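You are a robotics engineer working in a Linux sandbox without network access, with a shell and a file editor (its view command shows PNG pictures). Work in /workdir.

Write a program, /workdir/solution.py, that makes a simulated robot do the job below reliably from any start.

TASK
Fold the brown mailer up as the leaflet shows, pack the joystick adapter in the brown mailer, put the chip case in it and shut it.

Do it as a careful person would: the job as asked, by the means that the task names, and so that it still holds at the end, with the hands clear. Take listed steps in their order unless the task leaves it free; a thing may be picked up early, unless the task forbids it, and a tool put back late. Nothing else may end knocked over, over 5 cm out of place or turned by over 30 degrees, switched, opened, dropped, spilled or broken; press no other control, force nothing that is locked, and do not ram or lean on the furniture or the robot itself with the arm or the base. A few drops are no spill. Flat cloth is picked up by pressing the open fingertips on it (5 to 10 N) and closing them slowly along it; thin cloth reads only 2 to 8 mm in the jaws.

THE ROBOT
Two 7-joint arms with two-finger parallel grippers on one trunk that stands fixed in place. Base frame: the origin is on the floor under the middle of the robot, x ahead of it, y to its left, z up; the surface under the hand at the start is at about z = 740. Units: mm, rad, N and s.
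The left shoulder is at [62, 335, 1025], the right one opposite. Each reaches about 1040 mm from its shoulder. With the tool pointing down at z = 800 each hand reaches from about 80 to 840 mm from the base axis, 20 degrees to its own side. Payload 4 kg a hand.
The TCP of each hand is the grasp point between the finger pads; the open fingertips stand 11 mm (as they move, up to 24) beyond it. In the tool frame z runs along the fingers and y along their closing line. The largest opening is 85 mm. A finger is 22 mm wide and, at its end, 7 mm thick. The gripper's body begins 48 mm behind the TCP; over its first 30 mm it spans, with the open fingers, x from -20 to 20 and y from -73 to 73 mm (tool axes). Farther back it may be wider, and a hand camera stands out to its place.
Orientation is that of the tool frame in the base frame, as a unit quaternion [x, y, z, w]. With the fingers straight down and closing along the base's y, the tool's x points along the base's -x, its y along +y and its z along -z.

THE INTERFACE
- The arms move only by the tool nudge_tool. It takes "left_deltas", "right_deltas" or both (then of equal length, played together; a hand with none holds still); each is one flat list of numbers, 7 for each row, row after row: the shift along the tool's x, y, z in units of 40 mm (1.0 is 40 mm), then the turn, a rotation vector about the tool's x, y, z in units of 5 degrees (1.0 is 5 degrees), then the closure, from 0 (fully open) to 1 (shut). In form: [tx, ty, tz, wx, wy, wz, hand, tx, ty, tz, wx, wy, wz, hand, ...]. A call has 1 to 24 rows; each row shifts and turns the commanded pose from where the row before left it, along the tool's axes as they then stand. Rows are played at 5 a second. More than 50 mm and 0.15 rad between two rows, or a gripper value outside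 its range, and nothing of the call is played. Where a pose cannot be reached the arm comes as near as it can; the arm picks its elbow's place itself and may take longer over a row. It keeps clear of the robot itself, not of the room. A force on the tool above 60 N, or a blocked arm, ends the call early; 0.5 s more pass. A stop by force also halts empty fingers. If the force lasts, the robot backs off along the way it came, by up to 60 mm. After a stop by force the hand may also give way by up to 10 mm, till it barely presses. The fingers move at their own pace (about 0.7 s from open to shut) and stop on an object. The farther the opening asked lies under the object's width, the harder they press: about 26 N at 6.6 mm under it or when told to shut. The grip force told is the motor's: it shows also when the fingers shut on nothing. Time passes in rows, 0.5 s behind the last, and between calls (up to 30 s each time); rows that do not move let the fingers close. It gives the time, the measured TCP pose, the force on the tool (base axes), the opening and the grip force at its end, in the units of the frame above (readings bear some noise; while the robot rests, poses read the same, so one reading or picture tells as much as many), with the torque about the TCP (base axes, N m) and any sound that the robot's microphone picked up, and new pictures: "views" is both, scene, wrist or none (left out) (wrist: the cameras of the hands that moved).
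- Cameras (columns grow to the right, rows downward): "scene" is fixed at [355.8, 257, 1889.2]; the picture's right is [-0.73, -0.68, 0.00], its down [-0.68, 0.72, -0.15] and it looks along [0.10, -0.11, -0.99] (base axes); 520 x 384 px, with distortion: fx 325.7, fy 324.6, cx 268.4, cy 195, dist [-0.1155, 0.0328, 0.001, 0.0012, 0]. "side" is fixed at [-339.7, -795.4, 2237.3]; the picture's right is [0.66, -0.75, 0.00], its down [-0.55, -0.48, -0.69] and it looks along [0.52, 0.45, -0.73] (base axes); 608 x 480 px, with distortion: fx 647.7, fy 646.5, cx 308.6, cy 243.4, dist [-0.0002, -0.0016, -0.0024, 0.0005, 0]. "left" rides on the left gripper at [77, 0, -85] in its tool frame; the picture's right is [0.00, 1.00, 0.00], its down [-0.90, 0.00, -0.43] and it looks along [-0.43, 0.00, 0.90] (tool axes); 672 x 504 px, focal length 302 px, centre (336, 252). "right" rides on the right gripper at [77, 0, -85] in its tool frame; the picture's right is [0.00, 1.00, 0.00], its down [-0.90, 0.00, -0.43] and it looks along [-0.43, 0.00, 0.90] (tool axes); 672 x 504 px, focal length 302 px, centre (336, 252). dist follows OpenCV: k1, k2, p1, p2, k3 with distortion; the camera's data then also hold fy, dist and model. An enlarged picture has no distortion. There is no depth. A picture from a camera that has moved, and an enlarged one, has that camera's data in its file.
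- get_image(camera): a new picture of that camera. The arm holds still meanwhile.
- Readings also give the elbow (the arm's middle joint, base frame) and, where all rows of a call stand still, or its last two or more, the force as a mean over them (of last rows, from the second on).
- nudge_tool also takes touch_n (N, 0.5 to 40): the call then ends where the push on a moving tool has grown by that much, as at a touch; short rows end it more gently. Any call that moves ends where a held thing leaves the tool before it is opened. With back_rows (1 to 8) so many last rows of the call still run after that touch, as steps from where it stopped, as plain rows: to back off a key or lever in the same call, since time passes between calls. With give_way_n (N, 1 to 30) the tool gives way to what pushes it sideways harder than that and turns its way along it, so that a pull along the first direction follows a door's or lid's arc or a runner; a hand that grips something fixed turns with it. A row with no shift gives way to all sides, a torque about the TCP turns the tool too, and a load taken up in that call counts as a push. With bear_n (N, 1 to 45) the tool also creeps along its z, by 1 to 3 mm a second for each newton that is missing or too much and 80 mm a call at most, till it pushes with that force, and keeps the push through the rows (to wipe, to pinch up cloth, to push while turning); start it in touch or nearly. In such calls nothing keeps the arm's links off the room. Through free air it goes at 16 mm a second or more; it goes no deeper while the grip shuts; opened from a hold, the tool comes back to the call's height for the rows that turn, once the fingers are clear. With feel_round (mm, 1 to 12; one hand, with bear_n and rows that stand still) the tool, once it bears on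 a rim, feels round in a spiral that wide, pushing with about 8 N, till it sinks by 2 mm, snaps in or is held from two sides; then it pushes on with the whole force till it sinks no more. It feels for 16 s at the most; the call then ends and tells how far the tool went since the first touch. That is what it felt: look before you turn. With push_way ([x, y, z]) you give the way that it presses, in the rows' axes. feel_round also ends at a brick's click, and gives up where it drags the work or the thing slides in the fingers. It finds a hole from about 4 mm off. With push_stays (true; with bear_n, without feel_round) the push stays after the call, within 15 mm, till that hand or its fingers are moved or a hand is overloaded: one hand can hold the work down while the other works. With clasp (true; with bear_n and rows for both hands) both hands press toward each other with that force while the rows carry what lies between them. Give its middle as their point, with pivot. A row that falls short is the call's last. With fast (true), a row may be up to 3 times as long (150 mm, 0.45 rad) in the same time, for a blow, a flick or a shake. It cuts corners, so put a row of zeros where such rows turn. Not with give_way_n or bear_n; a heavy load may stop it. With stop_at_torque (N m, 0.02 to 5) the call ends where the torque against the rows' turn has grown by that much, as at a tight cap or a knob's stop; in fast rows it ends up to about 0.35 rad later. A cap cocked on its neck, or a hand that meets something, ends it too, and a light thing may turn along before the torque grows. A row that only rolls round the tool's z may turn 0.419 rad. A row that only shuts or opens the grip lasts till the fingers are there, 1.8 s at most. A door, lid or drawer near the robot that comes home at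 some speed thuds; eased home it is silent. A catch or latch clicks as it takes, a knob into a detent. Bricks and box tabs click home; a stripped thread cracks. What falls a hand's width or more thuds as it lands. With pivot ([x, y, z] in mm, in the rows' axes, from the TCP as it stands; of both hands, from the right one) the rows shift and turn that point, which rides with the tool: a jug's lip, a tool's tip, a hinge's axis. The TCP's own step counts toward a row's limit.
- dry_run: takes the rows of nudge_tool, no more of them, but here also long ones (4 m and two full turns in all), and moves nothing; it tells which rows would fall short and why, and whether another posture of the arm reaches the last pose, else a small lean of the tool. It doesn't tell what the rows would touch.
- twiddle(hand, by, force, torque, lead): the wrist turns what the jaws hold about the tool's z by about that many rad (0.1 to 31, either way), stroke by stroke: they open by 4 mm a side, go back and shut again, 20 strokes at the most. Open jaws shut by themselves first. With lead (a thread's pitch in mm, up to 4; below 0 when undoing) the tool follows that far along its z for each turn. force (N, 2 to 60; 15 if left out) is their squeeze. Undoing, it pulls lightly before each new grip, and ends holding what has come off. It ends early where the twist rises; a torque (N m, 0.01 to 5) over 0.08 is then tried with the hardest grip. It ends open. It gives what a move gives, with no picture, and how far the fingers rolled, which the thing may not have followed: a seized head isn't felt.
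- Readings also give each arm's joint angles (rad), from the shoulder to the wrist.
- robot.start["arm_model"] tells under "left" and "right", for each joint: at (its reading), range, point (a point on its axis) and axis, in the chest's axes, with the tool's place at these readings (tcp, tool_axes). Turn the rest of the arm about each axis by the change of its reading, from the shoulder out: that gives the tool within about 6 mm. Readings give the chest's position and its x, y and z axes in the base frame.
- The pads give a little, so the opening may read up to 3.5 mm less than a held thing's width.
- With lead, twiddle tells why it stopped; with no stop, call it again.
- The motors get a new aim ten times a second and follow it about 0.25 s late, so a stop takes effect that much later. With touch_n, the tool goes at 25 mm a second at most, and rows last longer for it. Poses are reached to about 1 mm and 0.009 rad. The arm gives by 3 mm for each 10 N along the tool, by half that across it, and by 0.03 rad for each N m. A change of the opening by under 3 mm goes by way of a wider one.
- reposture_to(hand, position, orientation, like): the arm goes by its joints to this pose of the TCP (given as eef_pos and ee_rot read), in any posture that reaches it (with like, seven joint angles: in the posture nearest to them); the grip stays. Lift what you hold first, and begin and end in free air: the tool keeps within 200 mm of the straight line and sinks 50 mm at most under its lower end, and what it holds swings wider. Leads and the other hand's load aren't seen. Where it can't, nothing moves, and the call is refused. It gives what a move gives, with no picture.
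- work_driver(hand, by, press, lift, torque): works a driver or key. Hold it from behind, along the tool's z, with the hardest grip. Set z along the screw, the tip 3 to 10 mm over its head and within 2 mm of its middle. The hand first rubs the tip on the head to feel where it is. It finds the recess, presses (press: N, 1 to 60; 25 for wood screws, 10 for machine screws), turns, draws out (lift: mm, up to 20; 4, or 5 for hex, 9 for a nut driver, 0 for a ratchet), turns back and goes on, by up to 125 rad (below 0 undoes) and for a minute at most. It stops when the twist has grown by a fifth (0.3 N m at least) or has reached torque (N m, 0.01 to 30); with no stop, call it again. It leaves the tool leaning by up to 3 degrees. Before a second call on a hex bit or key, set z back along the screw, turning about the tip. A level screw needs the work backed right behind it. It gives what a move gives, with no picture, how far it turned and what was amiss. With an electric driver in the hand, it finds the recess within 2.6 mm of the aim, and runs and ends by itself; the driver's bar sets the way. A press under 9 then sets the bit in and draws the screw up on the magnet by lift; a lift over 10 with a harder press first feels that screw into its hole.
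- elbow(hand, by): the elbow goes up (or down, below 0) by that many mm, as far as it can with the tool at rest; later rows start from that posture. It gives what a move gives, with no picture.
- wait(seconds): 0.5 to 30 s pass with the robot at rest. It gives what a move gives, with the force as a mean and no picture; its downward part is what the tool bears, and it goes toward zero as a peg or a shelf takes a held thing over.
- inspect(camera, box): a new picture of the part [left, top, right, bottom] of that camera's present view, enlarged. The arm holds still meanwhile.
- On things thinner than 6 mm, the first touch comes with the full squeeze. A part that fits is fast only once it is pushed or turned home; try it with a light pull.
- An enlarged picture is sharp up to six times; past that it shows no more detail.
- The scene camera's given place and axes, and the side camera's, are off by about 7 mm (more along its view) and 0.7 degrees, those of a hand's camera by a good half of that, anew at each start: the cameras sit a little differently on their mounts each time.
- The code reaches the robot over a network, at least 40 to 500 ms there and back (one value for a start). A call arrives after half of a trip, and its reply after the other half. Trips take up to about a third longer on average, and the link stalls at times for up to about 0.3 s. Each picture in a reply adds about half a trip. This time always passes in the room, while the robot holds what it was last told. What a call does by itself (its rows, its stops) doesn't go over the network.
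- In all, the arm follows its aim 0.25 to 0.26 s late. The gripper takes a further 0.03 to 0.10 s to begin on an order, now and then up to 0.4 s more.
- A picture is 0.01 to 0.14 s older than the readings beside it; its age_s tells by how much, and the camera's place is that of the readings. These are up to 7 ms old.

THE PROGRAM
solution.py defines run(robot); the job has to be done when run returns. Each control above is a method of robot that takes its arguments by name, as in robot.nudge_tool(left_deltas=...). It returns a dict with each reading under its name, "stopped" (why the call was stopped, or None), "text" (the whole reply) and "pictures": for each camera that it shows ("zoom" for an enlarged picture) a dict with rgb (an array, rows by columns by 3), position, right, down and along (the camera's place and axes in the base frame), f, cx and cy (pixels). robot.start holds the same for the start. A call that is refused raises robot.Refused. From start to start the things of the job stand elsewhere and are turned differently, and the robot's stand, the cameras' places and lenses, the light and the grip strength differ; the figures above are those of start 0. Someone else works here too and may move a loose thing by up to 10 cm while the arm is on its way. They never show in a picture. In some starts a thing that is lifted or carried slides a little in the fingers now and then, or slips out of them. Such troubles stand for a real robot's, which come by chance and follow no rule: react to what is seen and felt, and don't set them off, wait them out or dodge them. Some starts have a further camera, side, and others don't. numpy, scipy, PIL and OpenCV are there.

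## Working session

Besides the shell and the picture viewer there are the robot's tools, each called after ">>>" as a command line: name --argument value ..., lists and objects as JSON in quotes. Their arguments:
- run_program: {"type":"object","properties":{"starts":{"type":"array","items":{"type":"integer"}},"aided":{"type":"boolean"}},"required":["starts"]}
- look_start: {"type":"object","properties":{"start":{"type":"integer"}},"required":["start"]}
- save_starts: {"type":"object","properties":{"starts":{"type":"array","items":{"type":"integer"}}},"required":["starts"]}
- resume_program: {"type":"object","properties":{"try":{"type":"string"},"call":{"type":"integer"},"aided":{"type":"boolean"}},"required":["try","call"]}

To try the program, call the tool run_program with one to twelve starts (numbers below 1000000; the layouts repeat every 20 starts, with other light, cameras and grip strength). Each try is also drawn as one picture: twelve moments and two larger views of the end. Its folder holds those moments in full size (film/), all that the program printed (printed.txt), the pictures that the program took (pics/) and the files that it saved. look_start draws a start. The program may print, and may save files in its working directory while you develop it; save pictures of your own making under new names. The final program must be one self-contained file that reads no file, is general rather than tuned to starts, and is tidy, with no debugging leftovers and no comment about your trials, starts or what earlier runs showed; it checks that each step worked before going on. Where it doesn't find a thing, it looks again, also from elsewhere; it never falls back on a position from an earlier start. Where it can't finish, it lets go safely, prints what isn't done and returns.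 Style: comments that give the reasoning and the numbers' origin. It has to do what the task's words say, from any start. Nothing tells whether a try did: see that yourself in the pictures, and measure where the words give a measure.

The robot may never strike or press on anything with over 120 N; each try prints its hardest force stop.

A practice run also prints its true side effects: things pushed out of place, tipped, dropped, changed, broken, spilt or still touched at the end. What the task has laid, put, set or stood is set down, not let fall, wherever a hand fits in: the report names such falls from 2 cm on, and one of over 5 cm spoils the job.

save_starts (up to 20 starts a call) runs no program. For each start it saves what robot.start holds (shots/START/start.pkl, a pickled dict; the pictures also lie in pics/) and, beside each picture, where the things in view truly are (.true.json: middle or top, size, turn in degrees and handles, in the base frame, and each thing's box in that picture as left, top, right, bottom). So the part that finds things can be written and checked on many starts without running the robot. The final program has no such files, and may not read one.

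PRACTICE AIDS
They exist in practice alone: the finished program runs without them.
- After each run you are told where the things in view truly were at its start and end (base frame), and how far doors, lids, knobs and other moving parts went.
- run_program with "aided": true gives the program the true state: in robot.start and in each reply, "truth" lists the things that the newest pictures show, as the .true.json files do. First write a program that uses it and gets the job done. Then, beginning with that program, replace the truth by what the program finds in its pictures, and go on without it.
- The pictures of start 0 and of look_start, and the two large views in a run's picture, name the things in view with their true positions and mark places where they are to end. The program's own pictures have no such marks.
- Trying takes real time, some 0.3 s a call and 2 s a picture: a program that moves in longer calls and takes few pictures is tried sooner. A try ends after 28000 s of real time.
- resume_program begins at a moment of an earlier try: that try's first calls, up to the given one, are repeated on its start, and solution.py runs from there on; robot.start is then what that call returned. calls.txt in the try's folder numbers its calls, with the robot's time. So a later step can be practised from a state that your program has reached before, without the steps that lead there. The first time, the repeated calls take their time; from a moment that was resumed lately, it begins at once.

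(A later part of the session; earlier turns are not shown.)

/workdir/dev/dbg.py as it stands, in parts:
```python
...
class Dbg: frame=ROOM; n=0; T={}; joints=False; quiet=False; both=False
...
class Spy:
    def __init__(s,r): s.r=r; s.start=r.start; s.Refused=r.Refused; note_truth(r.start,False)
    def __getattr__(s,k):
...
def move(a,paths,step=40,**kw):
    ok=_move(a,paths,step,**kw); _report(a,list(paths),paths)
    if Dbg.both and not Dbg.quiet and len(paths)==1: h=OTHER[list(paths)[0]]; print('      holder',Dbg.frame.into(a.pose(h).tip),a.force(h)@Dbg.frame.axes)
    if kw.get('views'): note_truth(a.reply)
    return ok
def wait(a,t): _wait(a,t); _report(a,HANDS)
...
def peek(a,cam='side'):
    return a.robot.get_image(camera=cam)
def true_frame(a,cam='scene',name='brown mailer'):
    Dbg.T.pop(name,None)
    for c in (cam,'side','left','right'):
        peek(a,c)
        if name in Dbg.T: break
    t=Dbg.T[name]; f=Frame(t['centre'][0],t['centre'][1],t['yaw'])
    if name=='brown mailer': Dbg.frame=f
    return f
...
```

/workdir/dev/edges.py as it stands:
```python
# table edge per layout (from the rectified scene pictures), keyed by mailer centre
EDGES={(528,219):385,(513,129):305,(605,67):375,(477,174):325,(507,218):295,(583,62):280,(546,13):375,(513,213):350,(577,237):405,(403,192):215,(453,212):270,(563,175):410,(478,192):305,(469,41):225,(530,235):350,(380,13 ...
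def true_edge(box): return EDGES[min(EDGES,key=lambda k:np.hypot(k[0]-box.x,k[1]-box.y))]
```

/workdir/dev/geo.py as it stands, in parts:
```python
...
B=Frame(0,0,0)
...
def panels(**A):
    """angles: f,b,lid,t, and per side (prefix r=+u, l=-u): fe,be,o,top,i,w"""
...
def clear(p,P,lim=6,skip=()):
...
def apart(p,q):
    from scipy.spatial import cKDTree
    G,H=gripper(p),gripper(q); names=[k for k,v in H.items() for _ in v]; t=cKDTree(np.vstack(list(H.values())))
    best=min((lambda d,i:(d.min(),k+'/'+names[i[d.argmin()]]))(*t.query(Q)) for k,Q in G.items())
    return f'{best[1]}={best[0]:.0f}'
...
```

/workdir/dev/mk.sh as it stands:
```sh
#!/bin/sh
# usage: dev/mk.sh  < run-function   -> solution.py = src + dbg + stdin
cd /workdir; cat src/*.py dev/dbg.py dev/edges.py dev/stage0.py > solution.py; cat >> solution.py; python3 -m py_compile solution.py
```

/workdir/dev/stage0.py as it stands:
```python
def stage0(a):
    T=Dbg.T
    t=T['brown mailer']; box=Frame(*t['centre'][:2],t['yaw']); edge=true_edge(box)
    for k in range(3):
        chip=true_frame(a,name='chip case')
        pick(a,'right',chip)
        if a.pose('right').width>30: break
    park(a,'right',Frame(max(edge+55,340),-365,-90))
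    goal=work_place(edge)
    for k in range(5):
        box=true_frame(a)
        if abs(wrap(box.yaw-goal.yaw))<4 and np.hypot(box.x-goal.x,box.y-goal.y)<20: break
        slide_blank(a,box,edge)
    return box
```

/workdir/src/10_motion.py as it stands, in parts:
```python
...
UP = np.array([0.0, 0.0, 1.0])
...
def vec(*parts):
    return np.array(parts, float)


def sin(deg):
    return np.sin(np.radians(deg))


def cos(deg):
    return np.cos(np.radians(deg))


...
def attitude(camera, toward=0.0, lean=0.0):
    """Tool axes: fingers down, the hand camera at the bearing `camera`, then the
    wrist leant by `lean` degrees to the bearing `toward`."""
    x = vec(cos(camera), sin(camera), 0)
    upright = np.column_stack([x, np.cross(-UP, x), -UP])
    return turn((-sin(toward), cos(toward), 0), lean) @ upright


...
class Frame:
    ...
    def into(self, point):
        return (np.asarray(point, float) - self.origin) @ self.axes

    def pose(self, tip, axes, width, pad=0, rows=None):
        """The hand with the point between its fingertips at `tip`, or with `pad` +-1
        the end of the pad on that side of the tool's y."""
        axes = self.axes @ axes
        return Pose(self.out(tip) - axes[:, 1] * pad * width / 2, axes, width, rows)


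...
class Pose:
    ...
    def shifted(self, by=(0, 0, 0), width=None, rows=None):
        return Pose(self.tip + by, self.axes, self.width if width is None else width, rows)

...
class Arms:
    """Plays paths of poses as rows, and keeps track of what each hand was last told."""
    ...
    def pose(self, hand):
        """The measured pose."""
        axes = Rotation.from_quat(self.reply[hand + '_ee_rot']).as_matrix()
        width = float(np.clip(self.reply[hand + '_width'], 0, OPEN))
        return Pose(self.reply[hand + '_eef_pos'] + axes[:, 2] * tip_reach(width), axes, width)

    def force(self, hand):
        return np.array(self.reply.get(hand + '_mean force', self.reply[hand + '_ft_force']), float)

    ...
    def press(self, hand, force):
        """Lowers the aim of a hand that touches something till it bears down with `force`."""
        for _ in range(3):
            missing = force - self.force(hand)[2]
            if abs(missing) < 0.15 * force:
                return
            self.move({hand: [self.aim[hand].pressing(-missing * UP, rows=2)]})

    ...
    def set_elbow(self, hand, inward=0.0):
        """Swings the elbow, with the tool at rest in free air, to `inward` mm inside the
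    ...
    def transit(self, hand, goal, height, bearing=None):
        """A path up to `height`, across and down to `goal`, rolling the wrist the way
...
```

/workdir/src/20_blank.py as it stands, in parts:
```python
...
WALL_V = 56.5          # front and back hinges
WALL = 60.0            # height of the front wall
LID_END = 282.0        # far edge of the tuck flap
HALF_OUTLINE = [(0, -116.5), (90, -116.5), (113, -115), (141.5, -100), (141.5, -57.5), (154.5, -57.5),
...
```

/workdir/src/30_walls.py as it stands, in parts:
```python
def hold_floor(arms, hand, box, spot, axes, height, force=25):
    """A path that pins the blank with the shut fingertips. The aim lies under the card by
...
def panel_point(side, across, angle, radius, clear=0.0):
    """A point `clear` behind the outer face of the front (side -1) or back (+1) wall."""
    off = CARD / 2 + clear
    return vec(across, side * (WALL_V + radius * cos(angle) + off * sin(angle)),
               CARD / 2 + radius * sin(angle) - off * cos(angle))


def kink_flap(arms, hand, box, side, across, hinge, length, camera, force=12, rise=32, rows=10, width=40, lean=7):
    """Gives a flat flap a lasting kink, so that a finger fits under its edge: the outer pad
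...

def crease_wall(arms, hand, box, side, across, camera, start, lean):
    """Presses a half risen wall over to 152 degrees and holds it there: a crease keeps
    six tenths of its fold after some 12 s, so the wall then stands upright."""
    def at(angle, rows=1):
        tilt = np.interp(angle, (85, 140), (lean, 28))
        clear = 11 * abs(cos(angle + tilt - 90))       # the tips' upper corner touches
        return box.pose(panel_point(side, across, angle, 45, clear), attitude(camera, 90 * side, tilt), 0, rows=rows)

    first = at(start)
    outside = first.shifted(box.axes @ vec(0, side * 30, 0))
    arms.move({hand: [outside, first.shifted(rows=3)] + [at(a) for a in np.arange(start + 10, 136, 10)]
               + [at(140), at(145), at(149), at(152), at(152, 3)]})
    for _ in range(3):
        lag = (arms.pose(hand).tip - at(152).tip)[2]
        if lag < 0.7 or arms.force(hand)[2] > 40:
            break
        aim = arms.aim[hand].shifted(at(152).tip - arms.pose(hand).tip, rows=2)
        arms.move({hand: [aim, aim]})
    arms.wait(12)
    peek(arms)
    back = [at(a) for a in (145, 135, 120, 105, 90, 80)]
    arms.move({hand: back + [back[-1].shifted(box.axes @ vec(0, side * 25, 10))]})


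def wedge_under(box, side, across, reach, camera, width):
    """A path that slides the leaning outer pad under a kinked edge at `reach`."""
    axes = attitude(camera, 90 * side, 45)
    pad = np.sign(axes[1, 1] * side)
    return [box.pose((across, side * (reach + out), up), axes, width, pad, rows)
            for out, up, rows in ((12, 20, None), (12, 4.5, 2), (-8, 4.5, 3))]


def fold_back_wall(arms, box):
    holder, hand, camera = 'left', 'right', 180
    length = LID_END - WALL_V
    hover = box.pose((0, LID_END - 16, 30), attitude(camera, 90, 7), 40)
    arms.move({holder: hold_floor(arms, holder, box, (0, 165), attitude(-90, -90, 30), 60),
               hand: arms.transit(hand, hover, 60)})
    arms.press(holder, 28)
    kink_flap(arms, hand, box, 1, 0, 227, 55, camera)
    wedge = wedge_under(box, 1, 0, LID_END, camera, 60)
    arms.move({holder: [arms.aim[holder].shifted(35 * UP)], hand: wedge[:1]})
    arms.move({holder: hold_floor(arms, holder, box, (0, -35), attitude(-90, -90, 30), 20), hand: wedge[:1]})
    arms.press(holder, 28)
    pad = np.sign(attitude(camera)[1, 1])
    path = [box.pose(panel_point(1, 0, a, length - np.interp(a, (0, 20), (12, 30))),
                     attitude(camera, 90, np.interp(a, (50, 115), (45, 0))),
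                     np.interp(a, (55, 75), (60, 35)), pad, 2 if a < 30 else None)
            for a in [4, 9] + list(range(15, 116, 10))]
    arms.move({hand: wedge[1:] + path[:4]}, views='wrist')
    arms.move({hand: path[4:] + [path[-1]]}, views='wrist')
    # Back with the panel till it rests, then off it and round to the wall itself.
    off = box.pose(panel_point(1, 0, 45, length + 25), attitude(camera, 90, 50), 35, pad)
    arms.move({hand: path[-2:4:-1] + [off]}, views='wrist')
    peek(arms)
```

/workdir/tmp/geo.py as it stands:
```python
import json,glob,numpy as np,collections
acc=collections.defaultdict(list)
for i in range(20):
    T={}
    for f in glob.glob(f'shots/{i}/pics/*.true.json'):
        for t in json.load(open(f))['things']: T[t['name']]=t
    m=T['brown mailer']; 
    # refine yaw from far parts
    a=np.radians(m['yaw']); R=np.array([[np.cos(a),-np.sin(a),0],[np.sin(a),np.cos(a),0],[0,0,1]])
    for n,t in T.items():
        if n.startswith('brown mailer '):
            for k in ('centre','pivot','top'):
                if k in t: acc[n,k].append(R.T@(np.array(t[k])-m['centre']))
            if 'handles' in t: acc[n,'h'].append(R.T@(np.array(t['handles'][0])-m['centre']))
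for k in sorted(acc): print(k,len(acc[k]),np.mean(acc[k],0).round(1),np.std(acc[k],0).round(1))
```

View /workdir/start0/pics/000_side.png

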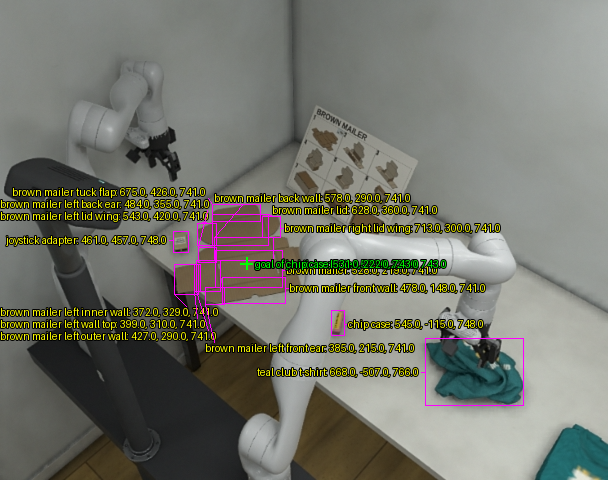

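View /workdir/runs/030_start16/pics/036_side.png

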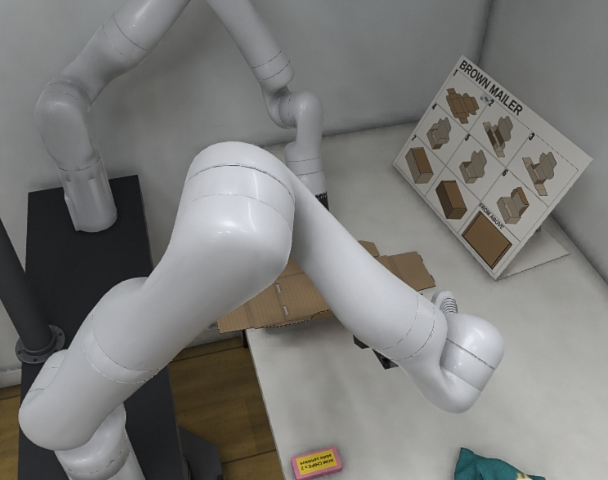

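```bash
cd /workdir; cat > tmp/c1.py <<'E'
exec(open('dev/geo.py').read())
hold=B.pose((0,-35,8),attitude(-90,-90,30),0)
for a,r,lean,lid in((50,195,45,0),(60,180,45,0),(70,150,42,0),(80,125,36,0),(90,100,28,0),(100,80,22,0),(110,60,20,0),(125,45,20,0),(135,45,24,-8),(145,45,28,-15),(152,45,28,-22)):
    c=11*abs(cos(a+lean-90))
    p=B.pose(panel_point(1,0,a,r,c),attitude(90,90,lean),0)
    P=panels(b=a,lid=lid,t=12)
    print(a,r,lean,B.into(p.tip),clear(p,P),'| hold',clear(hold,P,skip=('floor',)),'|',apart(p,hold))
E
python3 tmp/c1.py; python3 - <<'E'
import pickle,json
s=pickle.load(open('/workdir/shots/16/start.pkl','rb'))
print(s.keys()); print(s['arm_model'])
E
```

```text
50 195 45 [  0.  191.4 142.9] pad+:t=5 pad-:t=5 | hold pad+:table=2 pad-:table=2 | pad+/bbox=227
60 180 45 [  0.  157.  151.3] pad+:t=3 pad-:t=3 | hold pad+:table=2 pad-:table=2 | pad+/bbox=194
70 150 42 [  0.  118.8 138.5] pad+:lid=-0 pad-:lid=-0 back+:lid=5 back-:lid=5 | hold pad+:table=2 pad-:table=2 | pad+/bbox=154
80 125 36 [  0.   89.4 122.6] pad+:lid=0 pad-:lid=0 back+:lid=5 back-:lid=5 | hold pad+:table=2 pad-:table=2 | pad+/bbox=123
90 100 28 [  0.   67.7 101.5] pad+:lid=-0 pad-:lid=-0 back+:lid=5 back-:lid=5 | hold pad+:table=2 pad-:table=2 | pad+/bbox=102
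100 80 22 [ 0.  53.3 82.2] pad+:lid=-0 pad-:lid=-0 back+:lid=6 back-:lid=6 | hold pad+:table=2 pad-:table=2 | pad+/ilink-=88
110 60 20 [ 0.  45.3 61.3] pad+:lid=-0 pad-:lid=-0 pad+:b=5 pad-:b=5 back+:lid=6 back-:lid=6 | hold pad+:table=2 pad-:table=2 | pad+/ilink-=74
125 45 20 [ 0.  37.1 42.8] pad+:b=-0 pad-:b=-0 pad+:lid=6 pad-:lid=6 | hold bbox:t=-1 pad+:table=2 pad-:table=2 | pad+/pad-=62
135 45 24 [ 0.  28.5 37.2] pad+:b=-0 pad-:b=-0 pad+:lid=5 pad-:lid=5 back+:b=6 back-:b=6 | hold cyl:t=-1 bbox:t=-1 bbox:lid=0 pad+:table=2 pad-:table=2 | pad+/pad-=52
145 45 28 [ 0.  21.3 29.6] pad+:b=-0 pad-:b=-0 pad+:lid=5 pad-:lid=5 back+:b=5 back-:b=5 | hold cyl:t=-1 bbox:t=-1 cyl:lid=-0 bbox:lid=1 pad+:table=2 pad-:table=2 palm:t=4 | pad+/pad-=43
152 45 28 [ 0.  17.5 24. ] pad+:b=-0 pad-:b=-0 pad+:lid=4 pad-:lid=4 back+:b=5 back-:b=5 | hold cyl:t=-1 palm:t=-1 cyl:lid=1 pad+:table=2 pad-:table=2 bbox:lid=3 palm:lid=4 ilink+:t=4 ilink-:t=4 ilink+:lid=4 ilink-:lid=4 bbox:t=5 | pad+/pad-=37
dict_keys(['stopped', 'text', 'time_s', 'left_eef_pos', 'left_ee_rot', 'left_ft_force', 'left_moment', 'left_width', 'left_grip_force', 'left_joint angles', 'left_elbow', 'right_eef_pos', 'right_ee_rot', 'right_ft_force', 'right_moment', 'right_width', 'right_grip_force', 'right_joint angles', 'right_elbow', 'chest position', 'chest axes', 'pictures', 'arm_model'])
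{'left': {'at': [0.59481, 0.55536, 1.00932, 1.44374, -0.47037, 1.39871, -2.71626], 'range': [[-3.05433, 3.05433], [-2.19911, 2.19911], [-3.05433, 3.05433], [0.03491, 2.53073], [-3.05433, 3.05433], [-2.04204, 2.04204], [-3.05433, 3.05433]], 'point': [[60.0, 330.0, -128.4], [63.0, 334.5, 0.0], [158.5, 277.6, 178.8], [252.2, 210.0, 354.7], [441.2, 289.4, 316.3], [536.3, 332.3, 298.2], [536.5, 332.1, 130.7]], 'axis': [[0.0, 0.0, -1.0], [0.5603, 0.8283, 0.0], [0.4367, -0.2954, 0.8497], [-0.2974, 0.844, 0.4463], [0.8975, 0.4065, -0.1707], [-0.4126, 0.9109, -0.0002], [0.0006, 0.0, -1.0]], 'slides': [False, False, False, False, False, False, False], 'tcp': [536.6, 332.1, -11.3], 'tool_axes': [[-1.0, 0.0, -0.0006], [0.0, 1.0, 0.0], [0.0006, 0.0, -1.0]]}, 'right': {'at': [0.19321, 0.59498, -0.48398, 1.19398, 0.26721, 1.41354, 2.49512], 'range': [[-3.05433, 3.05433], [-2.19911, 2.19911], [-3.05433, 3.05433], [0.03491, 2.53073], [-3.05433, 3.05433], [-2.04204, 2.04204], [-3.05433, 3.05433]], 'point': [[60.0, -330.0, -128.4], [61.0, -335.3, 0.0], [178.0, -318.9, 174.2], [290.2, -291.2, 350.1], [451.0, -162.1, 319.1], [534.4, -98.9, 302.5], [534.4, -98.8, 135.1]], 'axis': [[0.0, 0.0, 1.0], [-0.192, 0.9814, 0.0], [-0.5501, -0.1076, -0.8281], [-0.548, 0.7948, 0.2608], [-0.7883, -0.595, 0.1566], [-0.6024, 0.7982, -0.0001], [-0.0001, 0.0, 1.0]], 'slides': [False, False, False, False, False, False, False], 'tcp': [534.4, -98.8, -7.0], 'tool_axes': [[-1.0, 0.0, -0.0001], [0.0, 1.0, 0.0], [0.0001, 0.0, -1.0]]}}
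```

```bash
cd /workdir; python3 - <<'E'
import re,pickle
s=open('src/30_walls.py').read()
i=s.index('def crease_wall'); j=s.index('def wedge_under')
s=s[:i]+'''def crease_wall(arms, hand, box, side, across, camera, way):
    """Presses a half risen wall over to 152 degrees and holds it there: a crease keeps
    six tenths of its fold after some 12 s, so the wall then stands upright.
    `way` lists the wall's angle, the radius of the touch and the hand's lean up to 125 degrees."""
    def at(angle, radius=45, lean=28, out=0, rows=None):
        clear = 11 * abs(cos(angle + lean - 90))       # the tips' upper corner touches
        return box.pose(panel_point(side, across, angle, radius, clear + out),
                        attitude(camera, 90 * side, lean), 0, rows=rows)

    arms.move({hand: [at(*way[0], out=25)]})
    arms.move({hand: [at(*step) for step in way] + [at(135, 45, 24), at(140), at(145), at(149), at(152), at(152, rows=3)]},
              step=15, views='wrist')
    for _ in range(3):
        lag = at(152).tip - arms.pose(hand).tip
        if lag[2] > -0.7 or arms.force(hand)[2] > 40:
            break
        aim = arms.aim[hand].shifted(lag, rows=2)
        arms.move({hand: [aim, aim]})
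    arms.wait(12)
    peek(arms)
    arms.move({hand: [at(a) for a in (145, 135, 120, 105, 90)] + [at(90, out=25)]}, step=15, views='wrist')


'''+s[j:]
s=s.replace('''    arms.move({hand: path[-2:4:-1] + [off]}, views='wrist')
    peek(arms)
''','''    arms.move({hand: path[-2:4:-1] + [off]}, views='wrist')
    crease_back(arms, box)


def crease_back(arms, box):
    hand = 'right'
    arms.move({hand: [box.pose((0, 250, 170), attitude(135, 90, 45), 0)]})
    crease_wall(arms, hand, box, 1, 0, 90, [(50, 195, 45), (60, 180, 45), (70, 150, 42), (80, 125, 36), (90, 100, 28),
                                            (100, 80, 22), (110, 60, 20), (125, 45, 20)])
''')
open('src/30_walls.py','w').write(s)
st=pickle.load(open('shots/16/start.pkl','rb'))
d=open('dev/dbg.py').read()
d=d.replace("def __init__(s,r): s.r=r; s.start=r.start;","def __init__(s,r): s.r=r; s.start=dict(r.start); s.start.setdefault('arm_model',ARM_MODEL);")
d+="ARM_MODEL="+repr(st['arm_model'])+"\n"
open('dev/dbg.py','w').write(d)
E
sh dev/mk.sh <<'E'
def run(robot):
    a=Arms(Spy(robot)); Dbg.both=True
    box=true_frame(a)
    crease_back(a,box)
    a.wait(2); peek(a)
E
```

```text
(no output)
```

>>> resume_program --try "030_start16" --call 26 --aided true

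```text
start 16: the program ran to its end; ended at 98 s after 12 calls; force stops 0; side effects: mailer is still touched; picture: runs/031_start16/film.png
truly, at the start (base frame, mm): brown mailer middle [478.0, 65.0, 741.0], turned -79.0 degrees; joystick adapter middle [417.0, 369.0, 748.0], turned 88.0 degrees; brown mailer inside top [482.0, 66.0, 743.0], turned -79.0 degrees; chip case middle [435.0, -211.0, 748.0], turned 39.0 degrees; brown mailer right wall top middle [508.0, -90.0, 741.0], turned to 0.0 degrees (shut 90.0, open 0.0); brown mailer right inner wall middle [514.0, -123.0, 741.0], turned to 0.0 degrees (shut 90.0, open 0.0); brown mailer right outer wall middle [501.0, -57.0, 741.0], turned to -0.0 degrees (shut 90.0, open 0.0); brown mailer right back ear middle [584.0, -32.0, 741.0], turned to 0.0 degrees (shut 90.0, open 0.0); brown mailer left inner wall middle [442.0, 253.0, 741.0], turned to 0.0 degrees (shut 90.0, open 0.0); brown mailer right front ear middle [415.0, -64.0, 741.0], turned to -0.0 degrees (shut 90.0, open 0.0); brown mailer left back ear middle [540.0, 194.0, 741.0], turned to 0.0 degrees (shut 90.0, open 0.0); brown mailer left wall top middle [448.0, 220.0, 741.0], turned to 0.0 degrees (shut 90.0, open 0.0); brown mailer left lid wing middle [628.0, 200.0, 741.0], turned to 0.0 degrees (shut 90.0, open 0.0); brown mailer left outer wall middle [455.0, 187.0, 741.0], turned to -0.0 degrees (shut 90.0, open 0.0); brown mailer right lid wing middle [668.0, -5.0, 741.0], turned to 0.0 degrees (shut 90.0, open 0.0); brown mailer back wall middle [564.0, 81.0, 741.0], turned to -0.0 degrees (shut 90.0, open 0.0)
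truly, at the end (base frame, mm): brown mailer middle [489.0, -10.0, 741.0], turned -180.0 degrees; joystick adapter middle [417.0, 369.0, 748.0], turned 88.0 degrees; brown mailer inside top [489.0, -14.0, 743.0], turned -180.0 degrees; chip case middle [369.0, -366.0, 748.0], turned 90.0 degrees; brown mailer front wall middle [489.0, 77.0, 742.0], turned to 0.1 degrees (shut 90.0, open 0.0); brown mailer back wall middle [490.0, -66.0, 772.0], turned to 90.1 degrees (shut 90.0, open 0.0); brown mailer lid middle [490.0, -73.0, 857.0], turned to -7.0 degrees (shut 90.0, open 0.0); brown mailer right lid wing middle [385.0, -73.0, 858.0], turned to 0.2 degrees (shut 90.0, open 0.0); brown mailer right back ear middle [377.0, -78.0, 771.0], turned to -26.3 degrees (shut 90.0, open 0.0); brown mailer right front ear middle [374.0, 76.0, 742.0], turned to 0.0 degrees (shut 90.0, open 0.0); brown mailer left lid wing middle [594.0, -72.0, 858.0], turned to 0.1 degrees (shut 90.0, open 0.0); brown mailer left front ear middle [604.0, 76.0, 742.0], turned to 0.2 degrees (shut 90.0, open 0.0); brown mailer left back ear middle [602.0, -77.0, 771.0], turned to -26.3 degrees (shut 90.0, open 0.0); brown mailer right outer wall middle [365.0, -10.0, 742.0], turned to 0.0 degrees (shut 90.0, open 0.0); brown mailer tuck flap middle [490.0, -79.0, 938.0], turned to 7.8 degrees (shut 90.0, open 0.0); brown mailer left outer wall middle [613.0, -9.0, 742.0], turned to 0.0 degrees (shut 90.0, open 0.0)
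truly, parts that move: brown mailer right wall top turns from 90 (shut) to 0 (open) degrees: 0 at the start, 0 to 0.1 on the way, 0.1 at the end; brown mailer right inner wall turns from 90 (shut) to 0 (open) degrees: 0 at the start, 0 to 0 on the way, 0 at the end; brown mailer right outer wall turns from 90 (shut) to 0 (open) degrees: -0 at the start, -0 to -0 on the way, 0 at the end; brown mailer right back ear turns from 90 (shut) to 0 (open) degrees: 0 at the start, -49.2 to 0.4 on the way, -26.3 at the end; brown mailer left inner wall turns from 90 (shut) to 0 (open) degrees: 0 at the start, 0 to 0 on the way, 0 at the end; brown mailer right front ear turns from 90 (shut) to 0 (open) degrees: -0 at the start, -0 to -0 on the way, 0 at the end; brown mailer left back ear turns from 90 (shut) to 0 (open) degrees: 0 at the start, -49.2 to 0.1 on the way, -26.3 at the end; brown mailer left wall top turns from 90 (shut) to 0 (open) degrees: 0 at the start, 0 to 0.1 on the way, 0.1 at the end
#1 pic    T  M[489. -10.   1.] y-180.0 t0 bw=47 tf=12
#2 68s r [  0.2 250.2 169.4] d[ 0.2  0.2 -0.6] e0 F[-0.3 -0.6  0.1] w0.0 ey-418   
      holder [  0.9 -35.3   7.7] [ 5.5 -4.  26.3]
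#3 70s r [ -0.1 210.7 126.7] d[-0.1  0.2 -0.1] e0 F[-1.  -0.6 -0.1] w0.0 ey-382   
      holder [  0.8 -35.2   7.7] [ 5.4 -3.2 26.3]
#5 77s r [-0.9 20.9 28.6] d[-0.9  3.5  4.7] e0 F[ 1.6  8.4 11.1] w0.0 ey-238   
      holder [  0.6 -35.2   7.8] [ 5.3 -3.2 26.8]
    T  M[0. 0. 1.] y0.0 t0 bw=145 l=-28 lbe=-23 rbe=-23 tf=8
#6 78s r [-0.7 18.7 25.2] d[-1.6  4.7  5.9] e0 F[ 2.6 10.3 14.5] w0.0 ey-238   
      holder [  0.6 -35.2   7.8] [ 4.9 -3.5 26.5]
#7 80s r [-0.9 17.8 23.8] d[-2.5  5.1  5.7] e0 F[ 0.5  9.8 12.5] w0.0 ey-234   
      holder [  0.5 -35.2   7.8] [ 5.3 -3.9 26.6]
#8 93s l [  0.5 -35.1   7.8]  F[ 5.1 -3.7 26.6] w0.1 ey273   
#8 93s r [-1.1 17.4 23.4]  F[ 0.3  9.1 11.5] w0.0 ey-234   
#9 pic    T  M[0. 0. 1.] y0.0 t0 bw=152 l=-37 lbe=-49 rbe=-49 tf=7
#10 95s r [ 0.2 92.7 46.4] d[ 0.2 -0.  -0.1] e0 F[-0.4 -0.3  0.1] w0.0 ey-282   
      holder [  0.5 -35.1   7.7] [ 5.9 -3.3 25.9]
    T  M[0. 0. 1.] y0.0 t0 bw=90 l=-7 lbe=-26 rbe=-26 tf=8
#11 98s l [  0.4 -35.1   7.8]  F[ 5.  -3.3 26.9] w0.1 ey271   
#11 98s r [ 0.8 92.7 46. ]  F[-0.1 -0.   0.2] w0.0 ey-282   
#12 pic    T  M[0. 0. 1.] y0.0 t0 bw=90 l=-7 lbe=-26 rbe=-26 tf=8
```

```bash
cd /workdir; ls runs/031_start16/pics | tail; cat runs/031_start16/calls.txt | tail -3
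```

```text
038_scene.json
038_scene.png
043_right.json
043_right.png
048_side.json
048_side.png
049_right.json
049_right.png
051_side.json
051_side.png
36 95.0 s nudge_tool
37 97.7 s wait
38 97.8 s get_image
```

View /workdir/runs/031_start16/film.png

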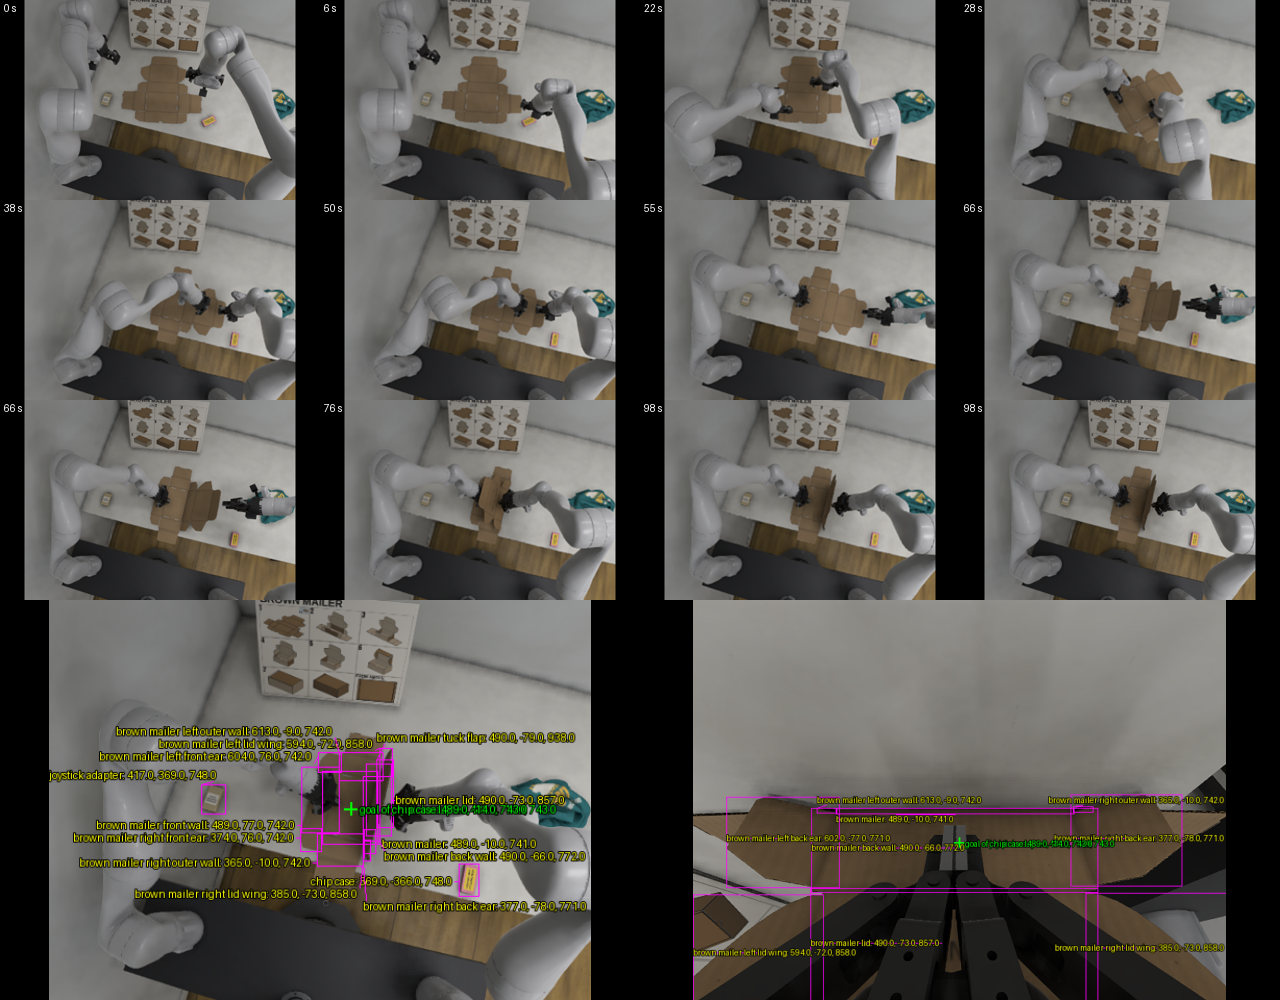

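```bash
cd /workdir; cat > tmp/c1.py <<'E'
exec(open('dev/geo.py').read())
base=dict(b=90,lid=-7,t=8,be=-26)
for hu,hl in((0,35),(0,42),(10,42)):
  hold=B.pose((hu,14,8),attitude(-90,0,hl),0)
  print('HOLD',hu,hl,clear(hold,panels(**base),skip=('floor',)))
  for u in (0,-10):
    o=[]
    for a in (0,32):
        ax=attitude(180,-90,7); pad=np.sign(-ax[1,1])
        p=B.pose((u,-56.5-60*cos(a),60*sin(a)),ax,40,pad); o.append(apart(p,hold))
    ax=attitude(180,-90,45); pad=np.sign(-ax[1,1])
    for a,lean,w in((0,45,60),(30,45,60),(50,45,60),(70,35,40),(90,25,35)):
        p=B.pose(panel_point(-1,u,a,45),attitude(180,-90,lean),w,pad); o.append(apart(p,hold)+' '+clear(p,panels(f=a,**base),lim=1))
    print(u,o); o=[]
    for a,r,lean in((40,50,55),(60,45,45),(90,45,30),(125,45,28),(152,45,28)):
        c=11*abs(cos(a+lean-90))
        p=B.pose(panel_point(-1,u,a,r,c),attitude(-90,-90,lean),0); o.append(apart(p,hold)+' '+clear(p,panels(f=a,**base),lim=1))
    print(u,o, clear(hold,panels(f=152),skip=('floor',)))
E
python3 tmp/c1.py
```

```text
HOLD 0 35 bbox:lid=-1 bbox:rw=-1 pad-:table=4 back-:table=4
0 ['bbox/cam=5', 'bbox/cam=14', 'palm/cam=32 back-:table=-6 pad-:table=-5 pad-:f=-1 back-:f=-1', 'ilink+/cam=27 pad-:f=-1', 'ilink+/cam=27 pad-:f=0', 'ilink+/cam=27 pad-:f=0', 'bbox/white=7 pad-:f=-0']
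0 ['knuck-/cam=67 pad-:f=-0 pad+:f=-0', 'knuck-/cam=42 pad+:f=-0 pad-:f=-0', 'knuck-/cam=5 pad+:f=-0 pad-:f=-0', 'knuck-/cam=1 pad+:f=-0 pad-:f=-0', 'knuck-/cam=2 pad+:f=-0 pad-:f=-0'] ilink-:f=3 pad-:table=4 knuck-:f=4 back-:table=4 pad+:f=6 pad-:f=6
-10 ['bbox/cam=7', 'bbox/white=22', 'palm/cam=41 back-:table=-6 pad-:table=-5 pad-:f=-1 back-:f=-1', 'ilink+/cam=37 pad-:f=-1', 'back+/palm=34 pad-:f=0', 'back+/palm=31 pad-:f=0', 'bbox/white=13 pad-:f=-0']
-10 ['knuck-/cam=70 pad-:f=-0 pad+:f=-0', 'knuck-/cam=46 pad+:f=-0 pad-:f=-0', 'knuck-/cam=12 pad+:f=-0 pad-:f=-0', 'knuck-/cam=2 pad+:f=-0 pad-:f=-0', 'knuck-/cam=2 pad+:f=-0 pad-:f=-0'] ilink-:f=3 pad-:table=4 knuck-:f=4 back-:table=4 pad+:f=6 pad-:f=6
HOLD 0 42 bbox:lid=-1 bbox:rw=-1 back-:table=2 pad-:table=3
0 ['bbox/cam=11', 'bbox/white=27', 'ilink+/cam=40 back-:table=-6 pad-:table=-5 pad-:f=-1 back-:f=-1', 'ilink+/cam=38 pad-:f=-1', 'pad+/palm=34 pad-:f=0', 'back+/palm=30 pad-:f=0', 'back+/knuck+=17 pad-:f=-0']
0 ['knuck-/cam=67 pad-:f=-0 pad+:f=-0', 'knuck-/cam=44 pad+:f=-0 pad-:f=-0', 'knuck-/cam=16 pad+:f=-0 pad-:f=-0', 'knuck-/cam=4 pad+:f=-0 pad-:f=-0', 'knuck-/cam=2 pad+:f=-0 pad-:f=-0'] ilink-:f=-0 back-:table=2 pad-:table=3 knuck-:f=4 knuck-:rfe=5 palm:f=5 pad+:f=6 pad-:f=6
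-10 ['bbox/cam=18', 'bbox/white=34', 'ilink+/cam=50 back-:table=-6 pad-:table=-5 pad-:f=-1 back-:f=-1', 'back+/palm=48 pad-:f=-1', 'pad+/palm=38 pad-:f=0', 'back+/knuck+=35 pad-:f=0', 'back+/knuck+=20 pad-:f=-0']
-10 ['knuck-/cam=72 pad-:f=-0 pad+:f=-0', 'knuck-/cam=48 pad+:f=-0 pad-:f=-0', 'knuck-/cam=24 pad+:f=-0 pad-:f=-0', 'knuck-/cam=12 pad+:f=-0 pad-:f=-0', 'knuck-/cam=5 pad+:f=-0 pad-:f=-0'] ilink-:f=-0 back-:table=2 pad-:table=3 knuck-:f=4 knuck-:rfe=5 palm:f=5 pad+:f=6 pad-:f=6
HOLD 10 42 bbox:rw=-1 bbox:lid=-1 back-:table=2 pad-:table=3
0 ['bbox/cam=18', 'bbox/white=34', 'ilink+/cam=50 back-:table=-6 pad-:table=-5 pad-:f=-1 back-:f=-1', 'back+/palm=48 pad-:f=-1', 'pad+/palm=38 pad-:f=0', 'back+/knuck+=35 pad-:f=0', 'back+/knuck+=20 pad-:f=-0']
0 ['knuck-/cam=72 pad-:f=-0 pad+:f=-0', 'knuck-/cam=48 pad+:f=-0 pad-:f=-0', 'knuck-/cam=24 pad+:f=-0 pad-:f=-0', 'knuck-/cam=12 pad+:f=-0 pad-:f=-0', 'knuck-/cam=5 pad+:f=-0 pad-:f=-0'] ilink-:f=-0 back-:table=2 pad-:table=3 knuck-:f=4 knuck-:rfe=5 palm:f=5 pad+:f=6 pad-:f=6
-10 ['bbox/cam=27', 'knuck+/knuck+=42', 'pad+/ilink+=56 back-:table=-6 pad-:table=-5 pad-:f=-1 back-:f=-1', 'pad+/knuck+=52 pad-:f=-1', 'pad+/knuck+=44 pad-:f=0', 'back+/knuck+=39 pad-:f=0', 'knuck+/knuck+=26 pad-:f=-0']
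-10 ['knuck-/cam=76 pad-:f=-0 pad+:f=-0', 'knuck-/cam=54 pad+:f=-0 pad-:f=-0', 'knuck-/cam=31 pad+:f=-0 pad-:f=-0', 'knuck-/cam=19 pad+:f=-0 pad-:f=-0', 'knuck-/cam=14 pad+:f=-0 pad-:f=-0'] ilink-:f=-0 back-:table=2 pad-:table=3 knuck-:f=4 knuck-:rfe=5 palm:f=5 pad+:f=6 pad-:f=6
```

```bash
cd /workdir; cat > tmp/c1.py <<'E'
exec(open('dev/geo.py').read())
base=dict(b=90,lid=-7,t=8,be=-26)
for hu,hv,hl in((0,10,35),(5,12,40)):
  hold=B.pose((hu,hv,8),attitude(-90,0,hl),0)
  print('HOLD',hu,hl,clear(hold,panels(**base),skip=('floor',)),clear(hold,panels(f=152),skip=('floor',)))
  for u in (-5,-15):
    ax=attitude(180,-90,45); pad=np.sign(-ax[1,1]);o=[]
    for a,lean,w in((50,45,40),(70,45,26),(90,45,26),(110,45,26),(130,45,26),(152,45,26)):
        p=B.pose(panel_point(-1,u,a,47),attitude(180,-90,lean),w,pad); o.append(apart(p,hold)+' '+clear(p,panels(f=a,**base),lim=4))
    print(u,o); o=[]
E
python3 tmp/c1.py
```

```text
HOLD 0 35 bbox:rw=-1 bbox:lid=-1 pad-:table=4 back-:table=4 knuck-:f=-0 pad+:f=2 pad-:f=2 pad-:table=4 back-:table=4 ilink-:f=5 back+:f=5 back-:f=5
-5 ['ilink+/cam=31 pad-:f=0', 'ilink+/cam=32 pad-:f=0', 'back+/palm=26 pad-:f=-0', 'back+/knuck+=14 pad-:f=-0', 'pad+/knuck+=1 pad-:f=-0', 'back+/knuck+=0 pad-:f=-1 back-:f=1']
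-15 ['ilink+/cam=41 pad-:f=0', 'ilink+/cam=42 pad-:f=0', 'back+/palm=30 pad-:f=-0', 'pad+/knuck+=16 pad-:f=-0', 'pad+/knuck+=6 pad-:f=-0', 'knuck+/knuck+=5 pad-:f=-1 back-:f=1']
HOLD 5 40 bbox:lid=-1 bbox:rw=-1 back-:table=3 pad-:table=3 ilink-:f=2 knuck-:f=2 back-:table=3 pad-:table=3 knuck-:rfe=4 pad+:f=4 pad-:f=4
-5 ['ilink+/cam=45 pad-:f=0', 'ilink+/cam=45 pad-:f=0', 'back+/palm=33 pad-:f=-0', 'pad+/knuck+=18 pad-:f=-0', 'pad+/knuck+=6 pad-:f=-0', 'pad+/knuck+=6 pad-:f=-1 back-:f=1']
-15 ['ilink+/cam=55 pad-:f=0', 'pad+/knuck+=52 pad-:f=0', 'pad+/knuck+=37 pad-:f=-0', 'pad+/knuck+=23 pad-:f=-0', 'pad+/knuck+=15 pad-:f=-0', 'knuck+/knuck+=15 pad-:f=-1 back-:f=1']
```

```bash
cd /workdir; python3 - <<'E'
s=open('src/30_walls.py').read()
i=s.index('def crease_wall'); j=s.index('def wedge_under')
s=s[:i]+'''def set_crease(arms, hand, goal, seconds=12):
    """Makes up for what the arm gives short of `goal` and stays there: after some 12 s
    a crease keeps six tenths of its fold."""
    for _ in range(3):
        lag = goal.tip - arms.pose(hand).tip
        if np.linalg.norm(lag) < 1.2 or np.linalg.norm(arms.force(hand)) > 35:
            break
        aim = arms.aim[hand].shifted(1.3 * lag, rows=2)
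        arms.move({hand: [aim, aim]})
    arms.wait(seconds)
    peek(arms)


'''+s[j:]
i=s.index('def crease_back')
s=s[:i]+'''def crease_back(arms, box):
    hand = 'right'

    def at(angle, radius=45, lean=28, out=0):
        clear = 11 * abs(cos(angle + lean - 90))       # the tips' upper corner touches
        return box.pose(panel_point(1, 0, angle, radius, clear + out), attitude(90, 90, lean), 0)

    # The shut tips slide down the rising lid to the wall; the lean keeps the gripper's body off it.
    way = [(50, 195, 45), (60, 180, 45), (70, 150, 42), (80, 125, 36), (90, 100, 28), (100, 80, 22),
           (110, 60, 20), (125, 45, 20), (135, 45, 24), (140,), (145,), (149,), (OVERFOLD,), (OVERFOLD,)]
    arms.move({hand: [box.pose((0, 250, 170), attitude(135, 90, 45), 0), at(*way[0], out=25)]})
    arms.move({hand: [at(*step) for step in way]}, step=15)
    set_crease(arms, hand, at(OVERFOLD))
    arms.move({hand: [at(a) for a in (145, 135, 120, 105, 90)] + [at(90, out=25)]}, step=15, views='wrist')


def fold_front_wall(arms, box):
    holder, hand, camera, across = 'right', 'left', 180, -12
    hover = box.pose((across, -WALL_V - WALL - 10, 40), attitude(camera, -90, 7), 40)
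    arms.move({hand: arms.transit(hand, hover, 50), holder: [arms.aim[holder].shifted(box.axes @ vec(0, 30, 200))]})
    arms.set_elbow(hand, 120)
    # The holder leans along the box, out of the worker's way, and comes down clear of the lid.
    axes = attitude(-90, 0, 38)
    arms.move({holder: arms.transit(holder, box.pose((5, -5, 30), axes, 0), 265)})
    arms.move({holder: hold_floor(arms, holder, box, (5, 14), axes, 10)})
    arms.press(holder, 28)
    kink_flap(arms, hand, box, -1, across, WALL_V, WALL, camera)
    axes = attitude(camera, -90, 45)
    path = [box.pose(panel_point(-1, across, a, 47), axes, np.interp(a, (45, 55), (40, 26)), np.sign(-axes[1, 1]))
            for a in list(range(20, 141, 10)) + [145, 149, OVERFOLD, OVERFOLD]]
    arms.move({hand: wedge_under(box, -1, across, WALL_V + WALL, camera, 40) + path[:3]}, views='wrist')
    arms.move({hand: path[3:]}, views='wrist')
    set_crease(arms, hand, path[-1])
    arms.move({hand: path[-3:5:-1] + [path[6].shifted(40 * UP - box.axes @ vec(0, 30, 0))]}, views='wrist')
'''
open('src/30_walls.py','w').write(s)
s=open('src/20_blank.py').read()
s=s.replace("LID_END = 282.0","OVERFOLD = 152.0       # a wall folded this far springs back to upright\nLID_END = 282.0")
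open('src/20_blank.py','w').write(s)
E
sh dev/mk.sh <<'E'
def run(robot):
    a=Arms(Spy(robot)); Dbg.both=True
    box=true_frame(a)
    fold_front_wall(a,box)
    a.wait(2); peek(a)
E
```

```text
(no output)
```

>>> resume_program --try "031_start16" --call 37 --aided true

```text
start 16: the program ran to its end; ended at 155 s after 21 calls; force stops 0; side effects: mailer is still touched; picture: runs/032_start16/film.png
truly, at the start (base frame, mm): brown mailer middle [478.0, 65.0, 741.0], turned -79.0 degrees; joystick adapter middle [417.0, 369.0, 748.0], turned 88.0 degrees; brown mailer inside top [482.0, 66.0, 743.0], turned -79.0 degrees; chip case middle [435.0, -211.0, 748.0], turned 39.0 degrees; brown mailer right wall top middle [508.0, -90.0, 741.0], turned to 0.0 degrees (shut 90.0, open 0.0); brown mailer right inner wall middle [514.0, -123.0, 741.0], turned to 0.0 degrees (shut 90.0, open 0.0); brown mailer right outer wall middle [501.0, -57.0, 741.0], turned to -0.0 degrees (shut 90.0, open 0.0); brown mailer right back ear middle [584.0, -32.0, 741.0], turned to 0.0 degrees (shut 90.0, open 0.0); brown mailer left inner wall middle [442.0, 253.0, 741.0], turned to 0.0 degrees (shut 90.0, open 0.0); brown mailer right front ear middle [415.0, -64.0, 741.0], turned to -0.0 degrees (shut 90.0, open 0.0); brown mailer left back ear middle [540.0, 194.0, 741.0], turned to 0.0 degrees (shut 90.0, open 0.0); brown mailer left wall top middle [448.0, 220.0, 741.0], turned to 0.0 degrees (shut 90.0, open 0.0); brown mailer left lid wing middle [628.0, 200.0, 741.0], turned to 0.0 degrees (shut 90.0, open 0.0); brown mailer left outer wall middle [455.0, 187.0, 741.0], turned to -0.0 degrees (shut 90.0, open 0.0); brown mailer right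 lid wing middle [668.0, -5.0, 741.0], turned to 0.0 degrees (shut 90.0, open 0.0); brown mailer back wall middle [564.0, 81.0, 741.0], turned to -0.0 degrees (shut 90.0, open 0.0)
truly, at the end (base frame, mm): brown mailer middle [490.0, -11.0, 741.0], turned -180.0 degrees; joystick adapter middle [417.0, 369.0, 748.0], turned 88.0 degrees; brown mailer inside top [490.0, -15.0, 743.0], turned -180.0 degrees; chip case middle [369.0, -366.0, 748.0], turned 90.0 degrees; brown mailer back wall middle [490.0, -71.0, 772.0], turned to 83.4 degrees (shut 90.0, open 0.0); brown mailer front wall middle [490.0, 45.0, 772.0], turned to 91.2 degrees (shut 90.0, open 0.0); brown mailer right outer wall middle [366.0, -11.0, 742.0], turned to 0.0 degrees (shut 90.0, open 0.0); brown mailer right back ear middle [378.0, -82.0, 769.0], turned to -26.1 degrees (shut 90.0, open 0.0); brown mailer lid middle [490.0, -89.0, 855.0], turned to -8.5 degrees (shut 90.0, open 0.0); brown mailer right front ear middle [378.0, 57.0, 771.0], turned to -29.3 degrees (shut 90.0, open 0.0); brown mailer left front ear middle [602.0, 58.0, 771.0], turned to -29.3 degrees (shut 90.0, open 0.0); brown mailer right wall top middle [332.0, -11.0, 742.0], turned to 0.1 degrees (shut 90.0, open 0.0); brown mailer right lid wing middle [386.0, -89.0, 856.0], turned to 0.2 degrees (shut 90.0, open 0.0); brown mailer left back ear middle [603.0, -81.0, 769.0], turned to -26.1 degrees (shut 90.0, open 0.0); brown mailer left outer wall middle [614.0, -11.0, 742.0], turned to 0.0 degrees (shut 90.0, open 0.0); brown mailer left lid wing middle [595.0, -89.0, 856.0], turned to 0.1 degrees (shut 90.0, open 0.0)
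truly, parts that move: brown mailer right wall top turns from 90 (shut) to 0 (open) degrees: 0 at the start, 0 to 0.1 on the way, 0.1 at the end; brown mailer right inner wall turns from 90 (shut) to 0 (open) degrees: 0 at the start, 0 to 0 on the way, 0 at the end; brown mailer right outer wall turns from 90 (shut) to 0 (open) degrees: -0 at the start, -0 to -0 on the way, 0 at the end; brown mailer right back ear turns from 90 (shut) to 0 (open) degrees: 0 at the start, -48.9 to 0.4 on the way, -26.1 at the end; brown mailer left inner wall turns from 90 (shut) to 0 (open) degrees: 0 at the start, 0 to 0 on the way, 0 at the end; brown mailer right front ear turns from 90 (shut) to 0 (open) degrees: -0 at the start, -55.7 to -0 on the way, -29.3 at the end; brown mailer left back ear turns from 90 (shut) to 0 (open) degrees: 0 at the start, -48.9 to 0.1 on the way, -26.1 at the end; brown mailer left wall top turns from 90 (shut) to 0 (open) degrees: 0 at the start, 0 to 0.1 on the way, 0.1 at the end
ey-300   
#5 113s r [ 5.2 -5.6 30.4] d[ 0.2 -0.6  0.4] e0 F[-0.8 -0.2 -0.3] w0.0 ey-79   
      holder [  -9.3 -128.6   38.5] [ 0.2 -0.1  0.2]
#6 115s r [ 4.2 13.4  4.5] d[-0.8 -0.6  8.4] e1 F[ 5.9  4.1 18.3] w0.0 ey-70   
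      holder [  -9.  -128.6   38.7] [-0.2 -0.3 -0.6]
#7 116s r [ 4.2 13.4  4.5] d[-0.8 -0.6 12.3] e1 F[ 5.9  4.1 24.7] w0.0 ey-72   
      holder [  -9.  -128.6   38.7] [-0.1 -0.7  0. ]
#8 118s l [ -11.5 -100.6    2.8] d[0.5 0.  1.9] e0 F[ 0.3 -0.2  4.5] w39.8 ey101   
      holder [ 4.1 13.4  4.6] [ 4.6  3.7 23.6]
#9 121s l [-12.7 -96.3   2.7] d[-0.7  4.3  1.8] e1 F[  1.1 -10.    5.5] w41.7 ey93   
      holder [ 4.  13.4  4.6] [ 5.   3.8 23.5]
#10 124s l [-12.7 -88.1  32.4] d[ 0.2 -4.8 -0.1] e0 F[ -1.2 -10.6   1.1] w40.9 ey98   
      holder [ 3.8 13.9  4.6] [ 4.9  4.  23.9]
    T  M[0. 0. 1.] y0.0 t0 bw=83 fw=29 l=-8 lbe=-26 rbe=-26
#11 125s l [ -10.  -108.8   32.1] d[2.  3.9 1.2] e1 F[ 0.1 -0.   0.2] w40.0 ey116   
      holder [ 3.7 13.9  4.6] [ 3.7  4.6 23.6]
    T  M[0. 0. 1.] y0.0 t0 bw=83 fw=9 l=-8 lbe=-26 rbe=-26
#12 128s l [-13.5 -83.   42.5] d[-1.5 -3.6 -2.2] e1 F[-1.  -3.9 -1.7] w40.3 ey268   
      holder [ 3.6 13.9  4.6] [ 4.7  4.6 24. ]
    T  M[-1.  0.  1.] y0.0 t0 bw=83 fw=37 l=-8 lbe=-26 rbe=-26
#13 132s l [-14.2 -12.4  36.4] d[-2.2 -5.9  2.3] e0 F[  2.8 -10.8   6.9] w27.2 ey228   
      holder [ 3.5 13.9  4.6] [ 3.6  3.4 23.7]
    T  M[-1.  0.  1.] y0.0 t0 bw=83 fw=143 l=-8 lbe=-26 lfe=-16 rbe=-26 rfe=-16
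#14 133s l [-14.6  -8.8  34.3] d[-5.4 -9.9  3.2] e1 F[  0.8 -15.8   9.9] w27.2 ey222   
      holder [ 3.4 14.4  4.8] [ 4.2  4.4 23.4]
#15 135s l [-13.6  -3.   34.4] d[-7.7 -7.2  3.7] e1 F[ -3.8 -12.9   9. ] w26.8 ey220   
      holder [ 3.4 14.4  4.8] [ 4.4  4.8 23.9]
#16 136s l [-8.8 -3.1 32.9] d[-5.  -2.7  2.6] e0 F[-3.3 -4.6  5. ] w26.8 ey224   
      holder [ 3.4 14.4  4.8] [ 4.   4.4 23.3]
#17 149s l [-8.5 -3.2 32.6]  F[-3.2 -4.8  4.9] w26.8 ey222   
#17 149s r [ 3.3 14.4  4.8]  F[ 4.   4.6 23.5] w0.0 ey-69   
#18 pic    T  M[-1.  1.  1.] y0.0 t0 bw=83 fw=154 l=-8 lbe=-26 lfe=-55 rbe=-26 rfe=-55
#19 152s l [-12.3 -86.4  96.4] d[-0.3  0.6 -0.3] e0 F[ 0.6 -0.  -0.4] w26.4 ey270   
      holder [ 3.2 14.3  4.8] [ 4.9  4.2 22.6]
    T  M[-1.  1.  1.] y0.0 t0 bw=83 fw=91 l=-8 lbe=-26 lfe=-29 rbe=-26 rfe=-29
#20 155s l [-12.1 -86.2  96.1]  F[ 0.2 -0.1 -0.1] w26.4 ey270   
#20 155s r [ 3.2 14.2  4.8]  F[ 3.7  4.3 23.3] w0.0 ey-72   
#21 pic    T  M[-1.  1.  1.] y0.0 t0 bw=83 fw=91 l=-8 lbe=-26 lfe=-29 rbe=-26 rfe=-29
```

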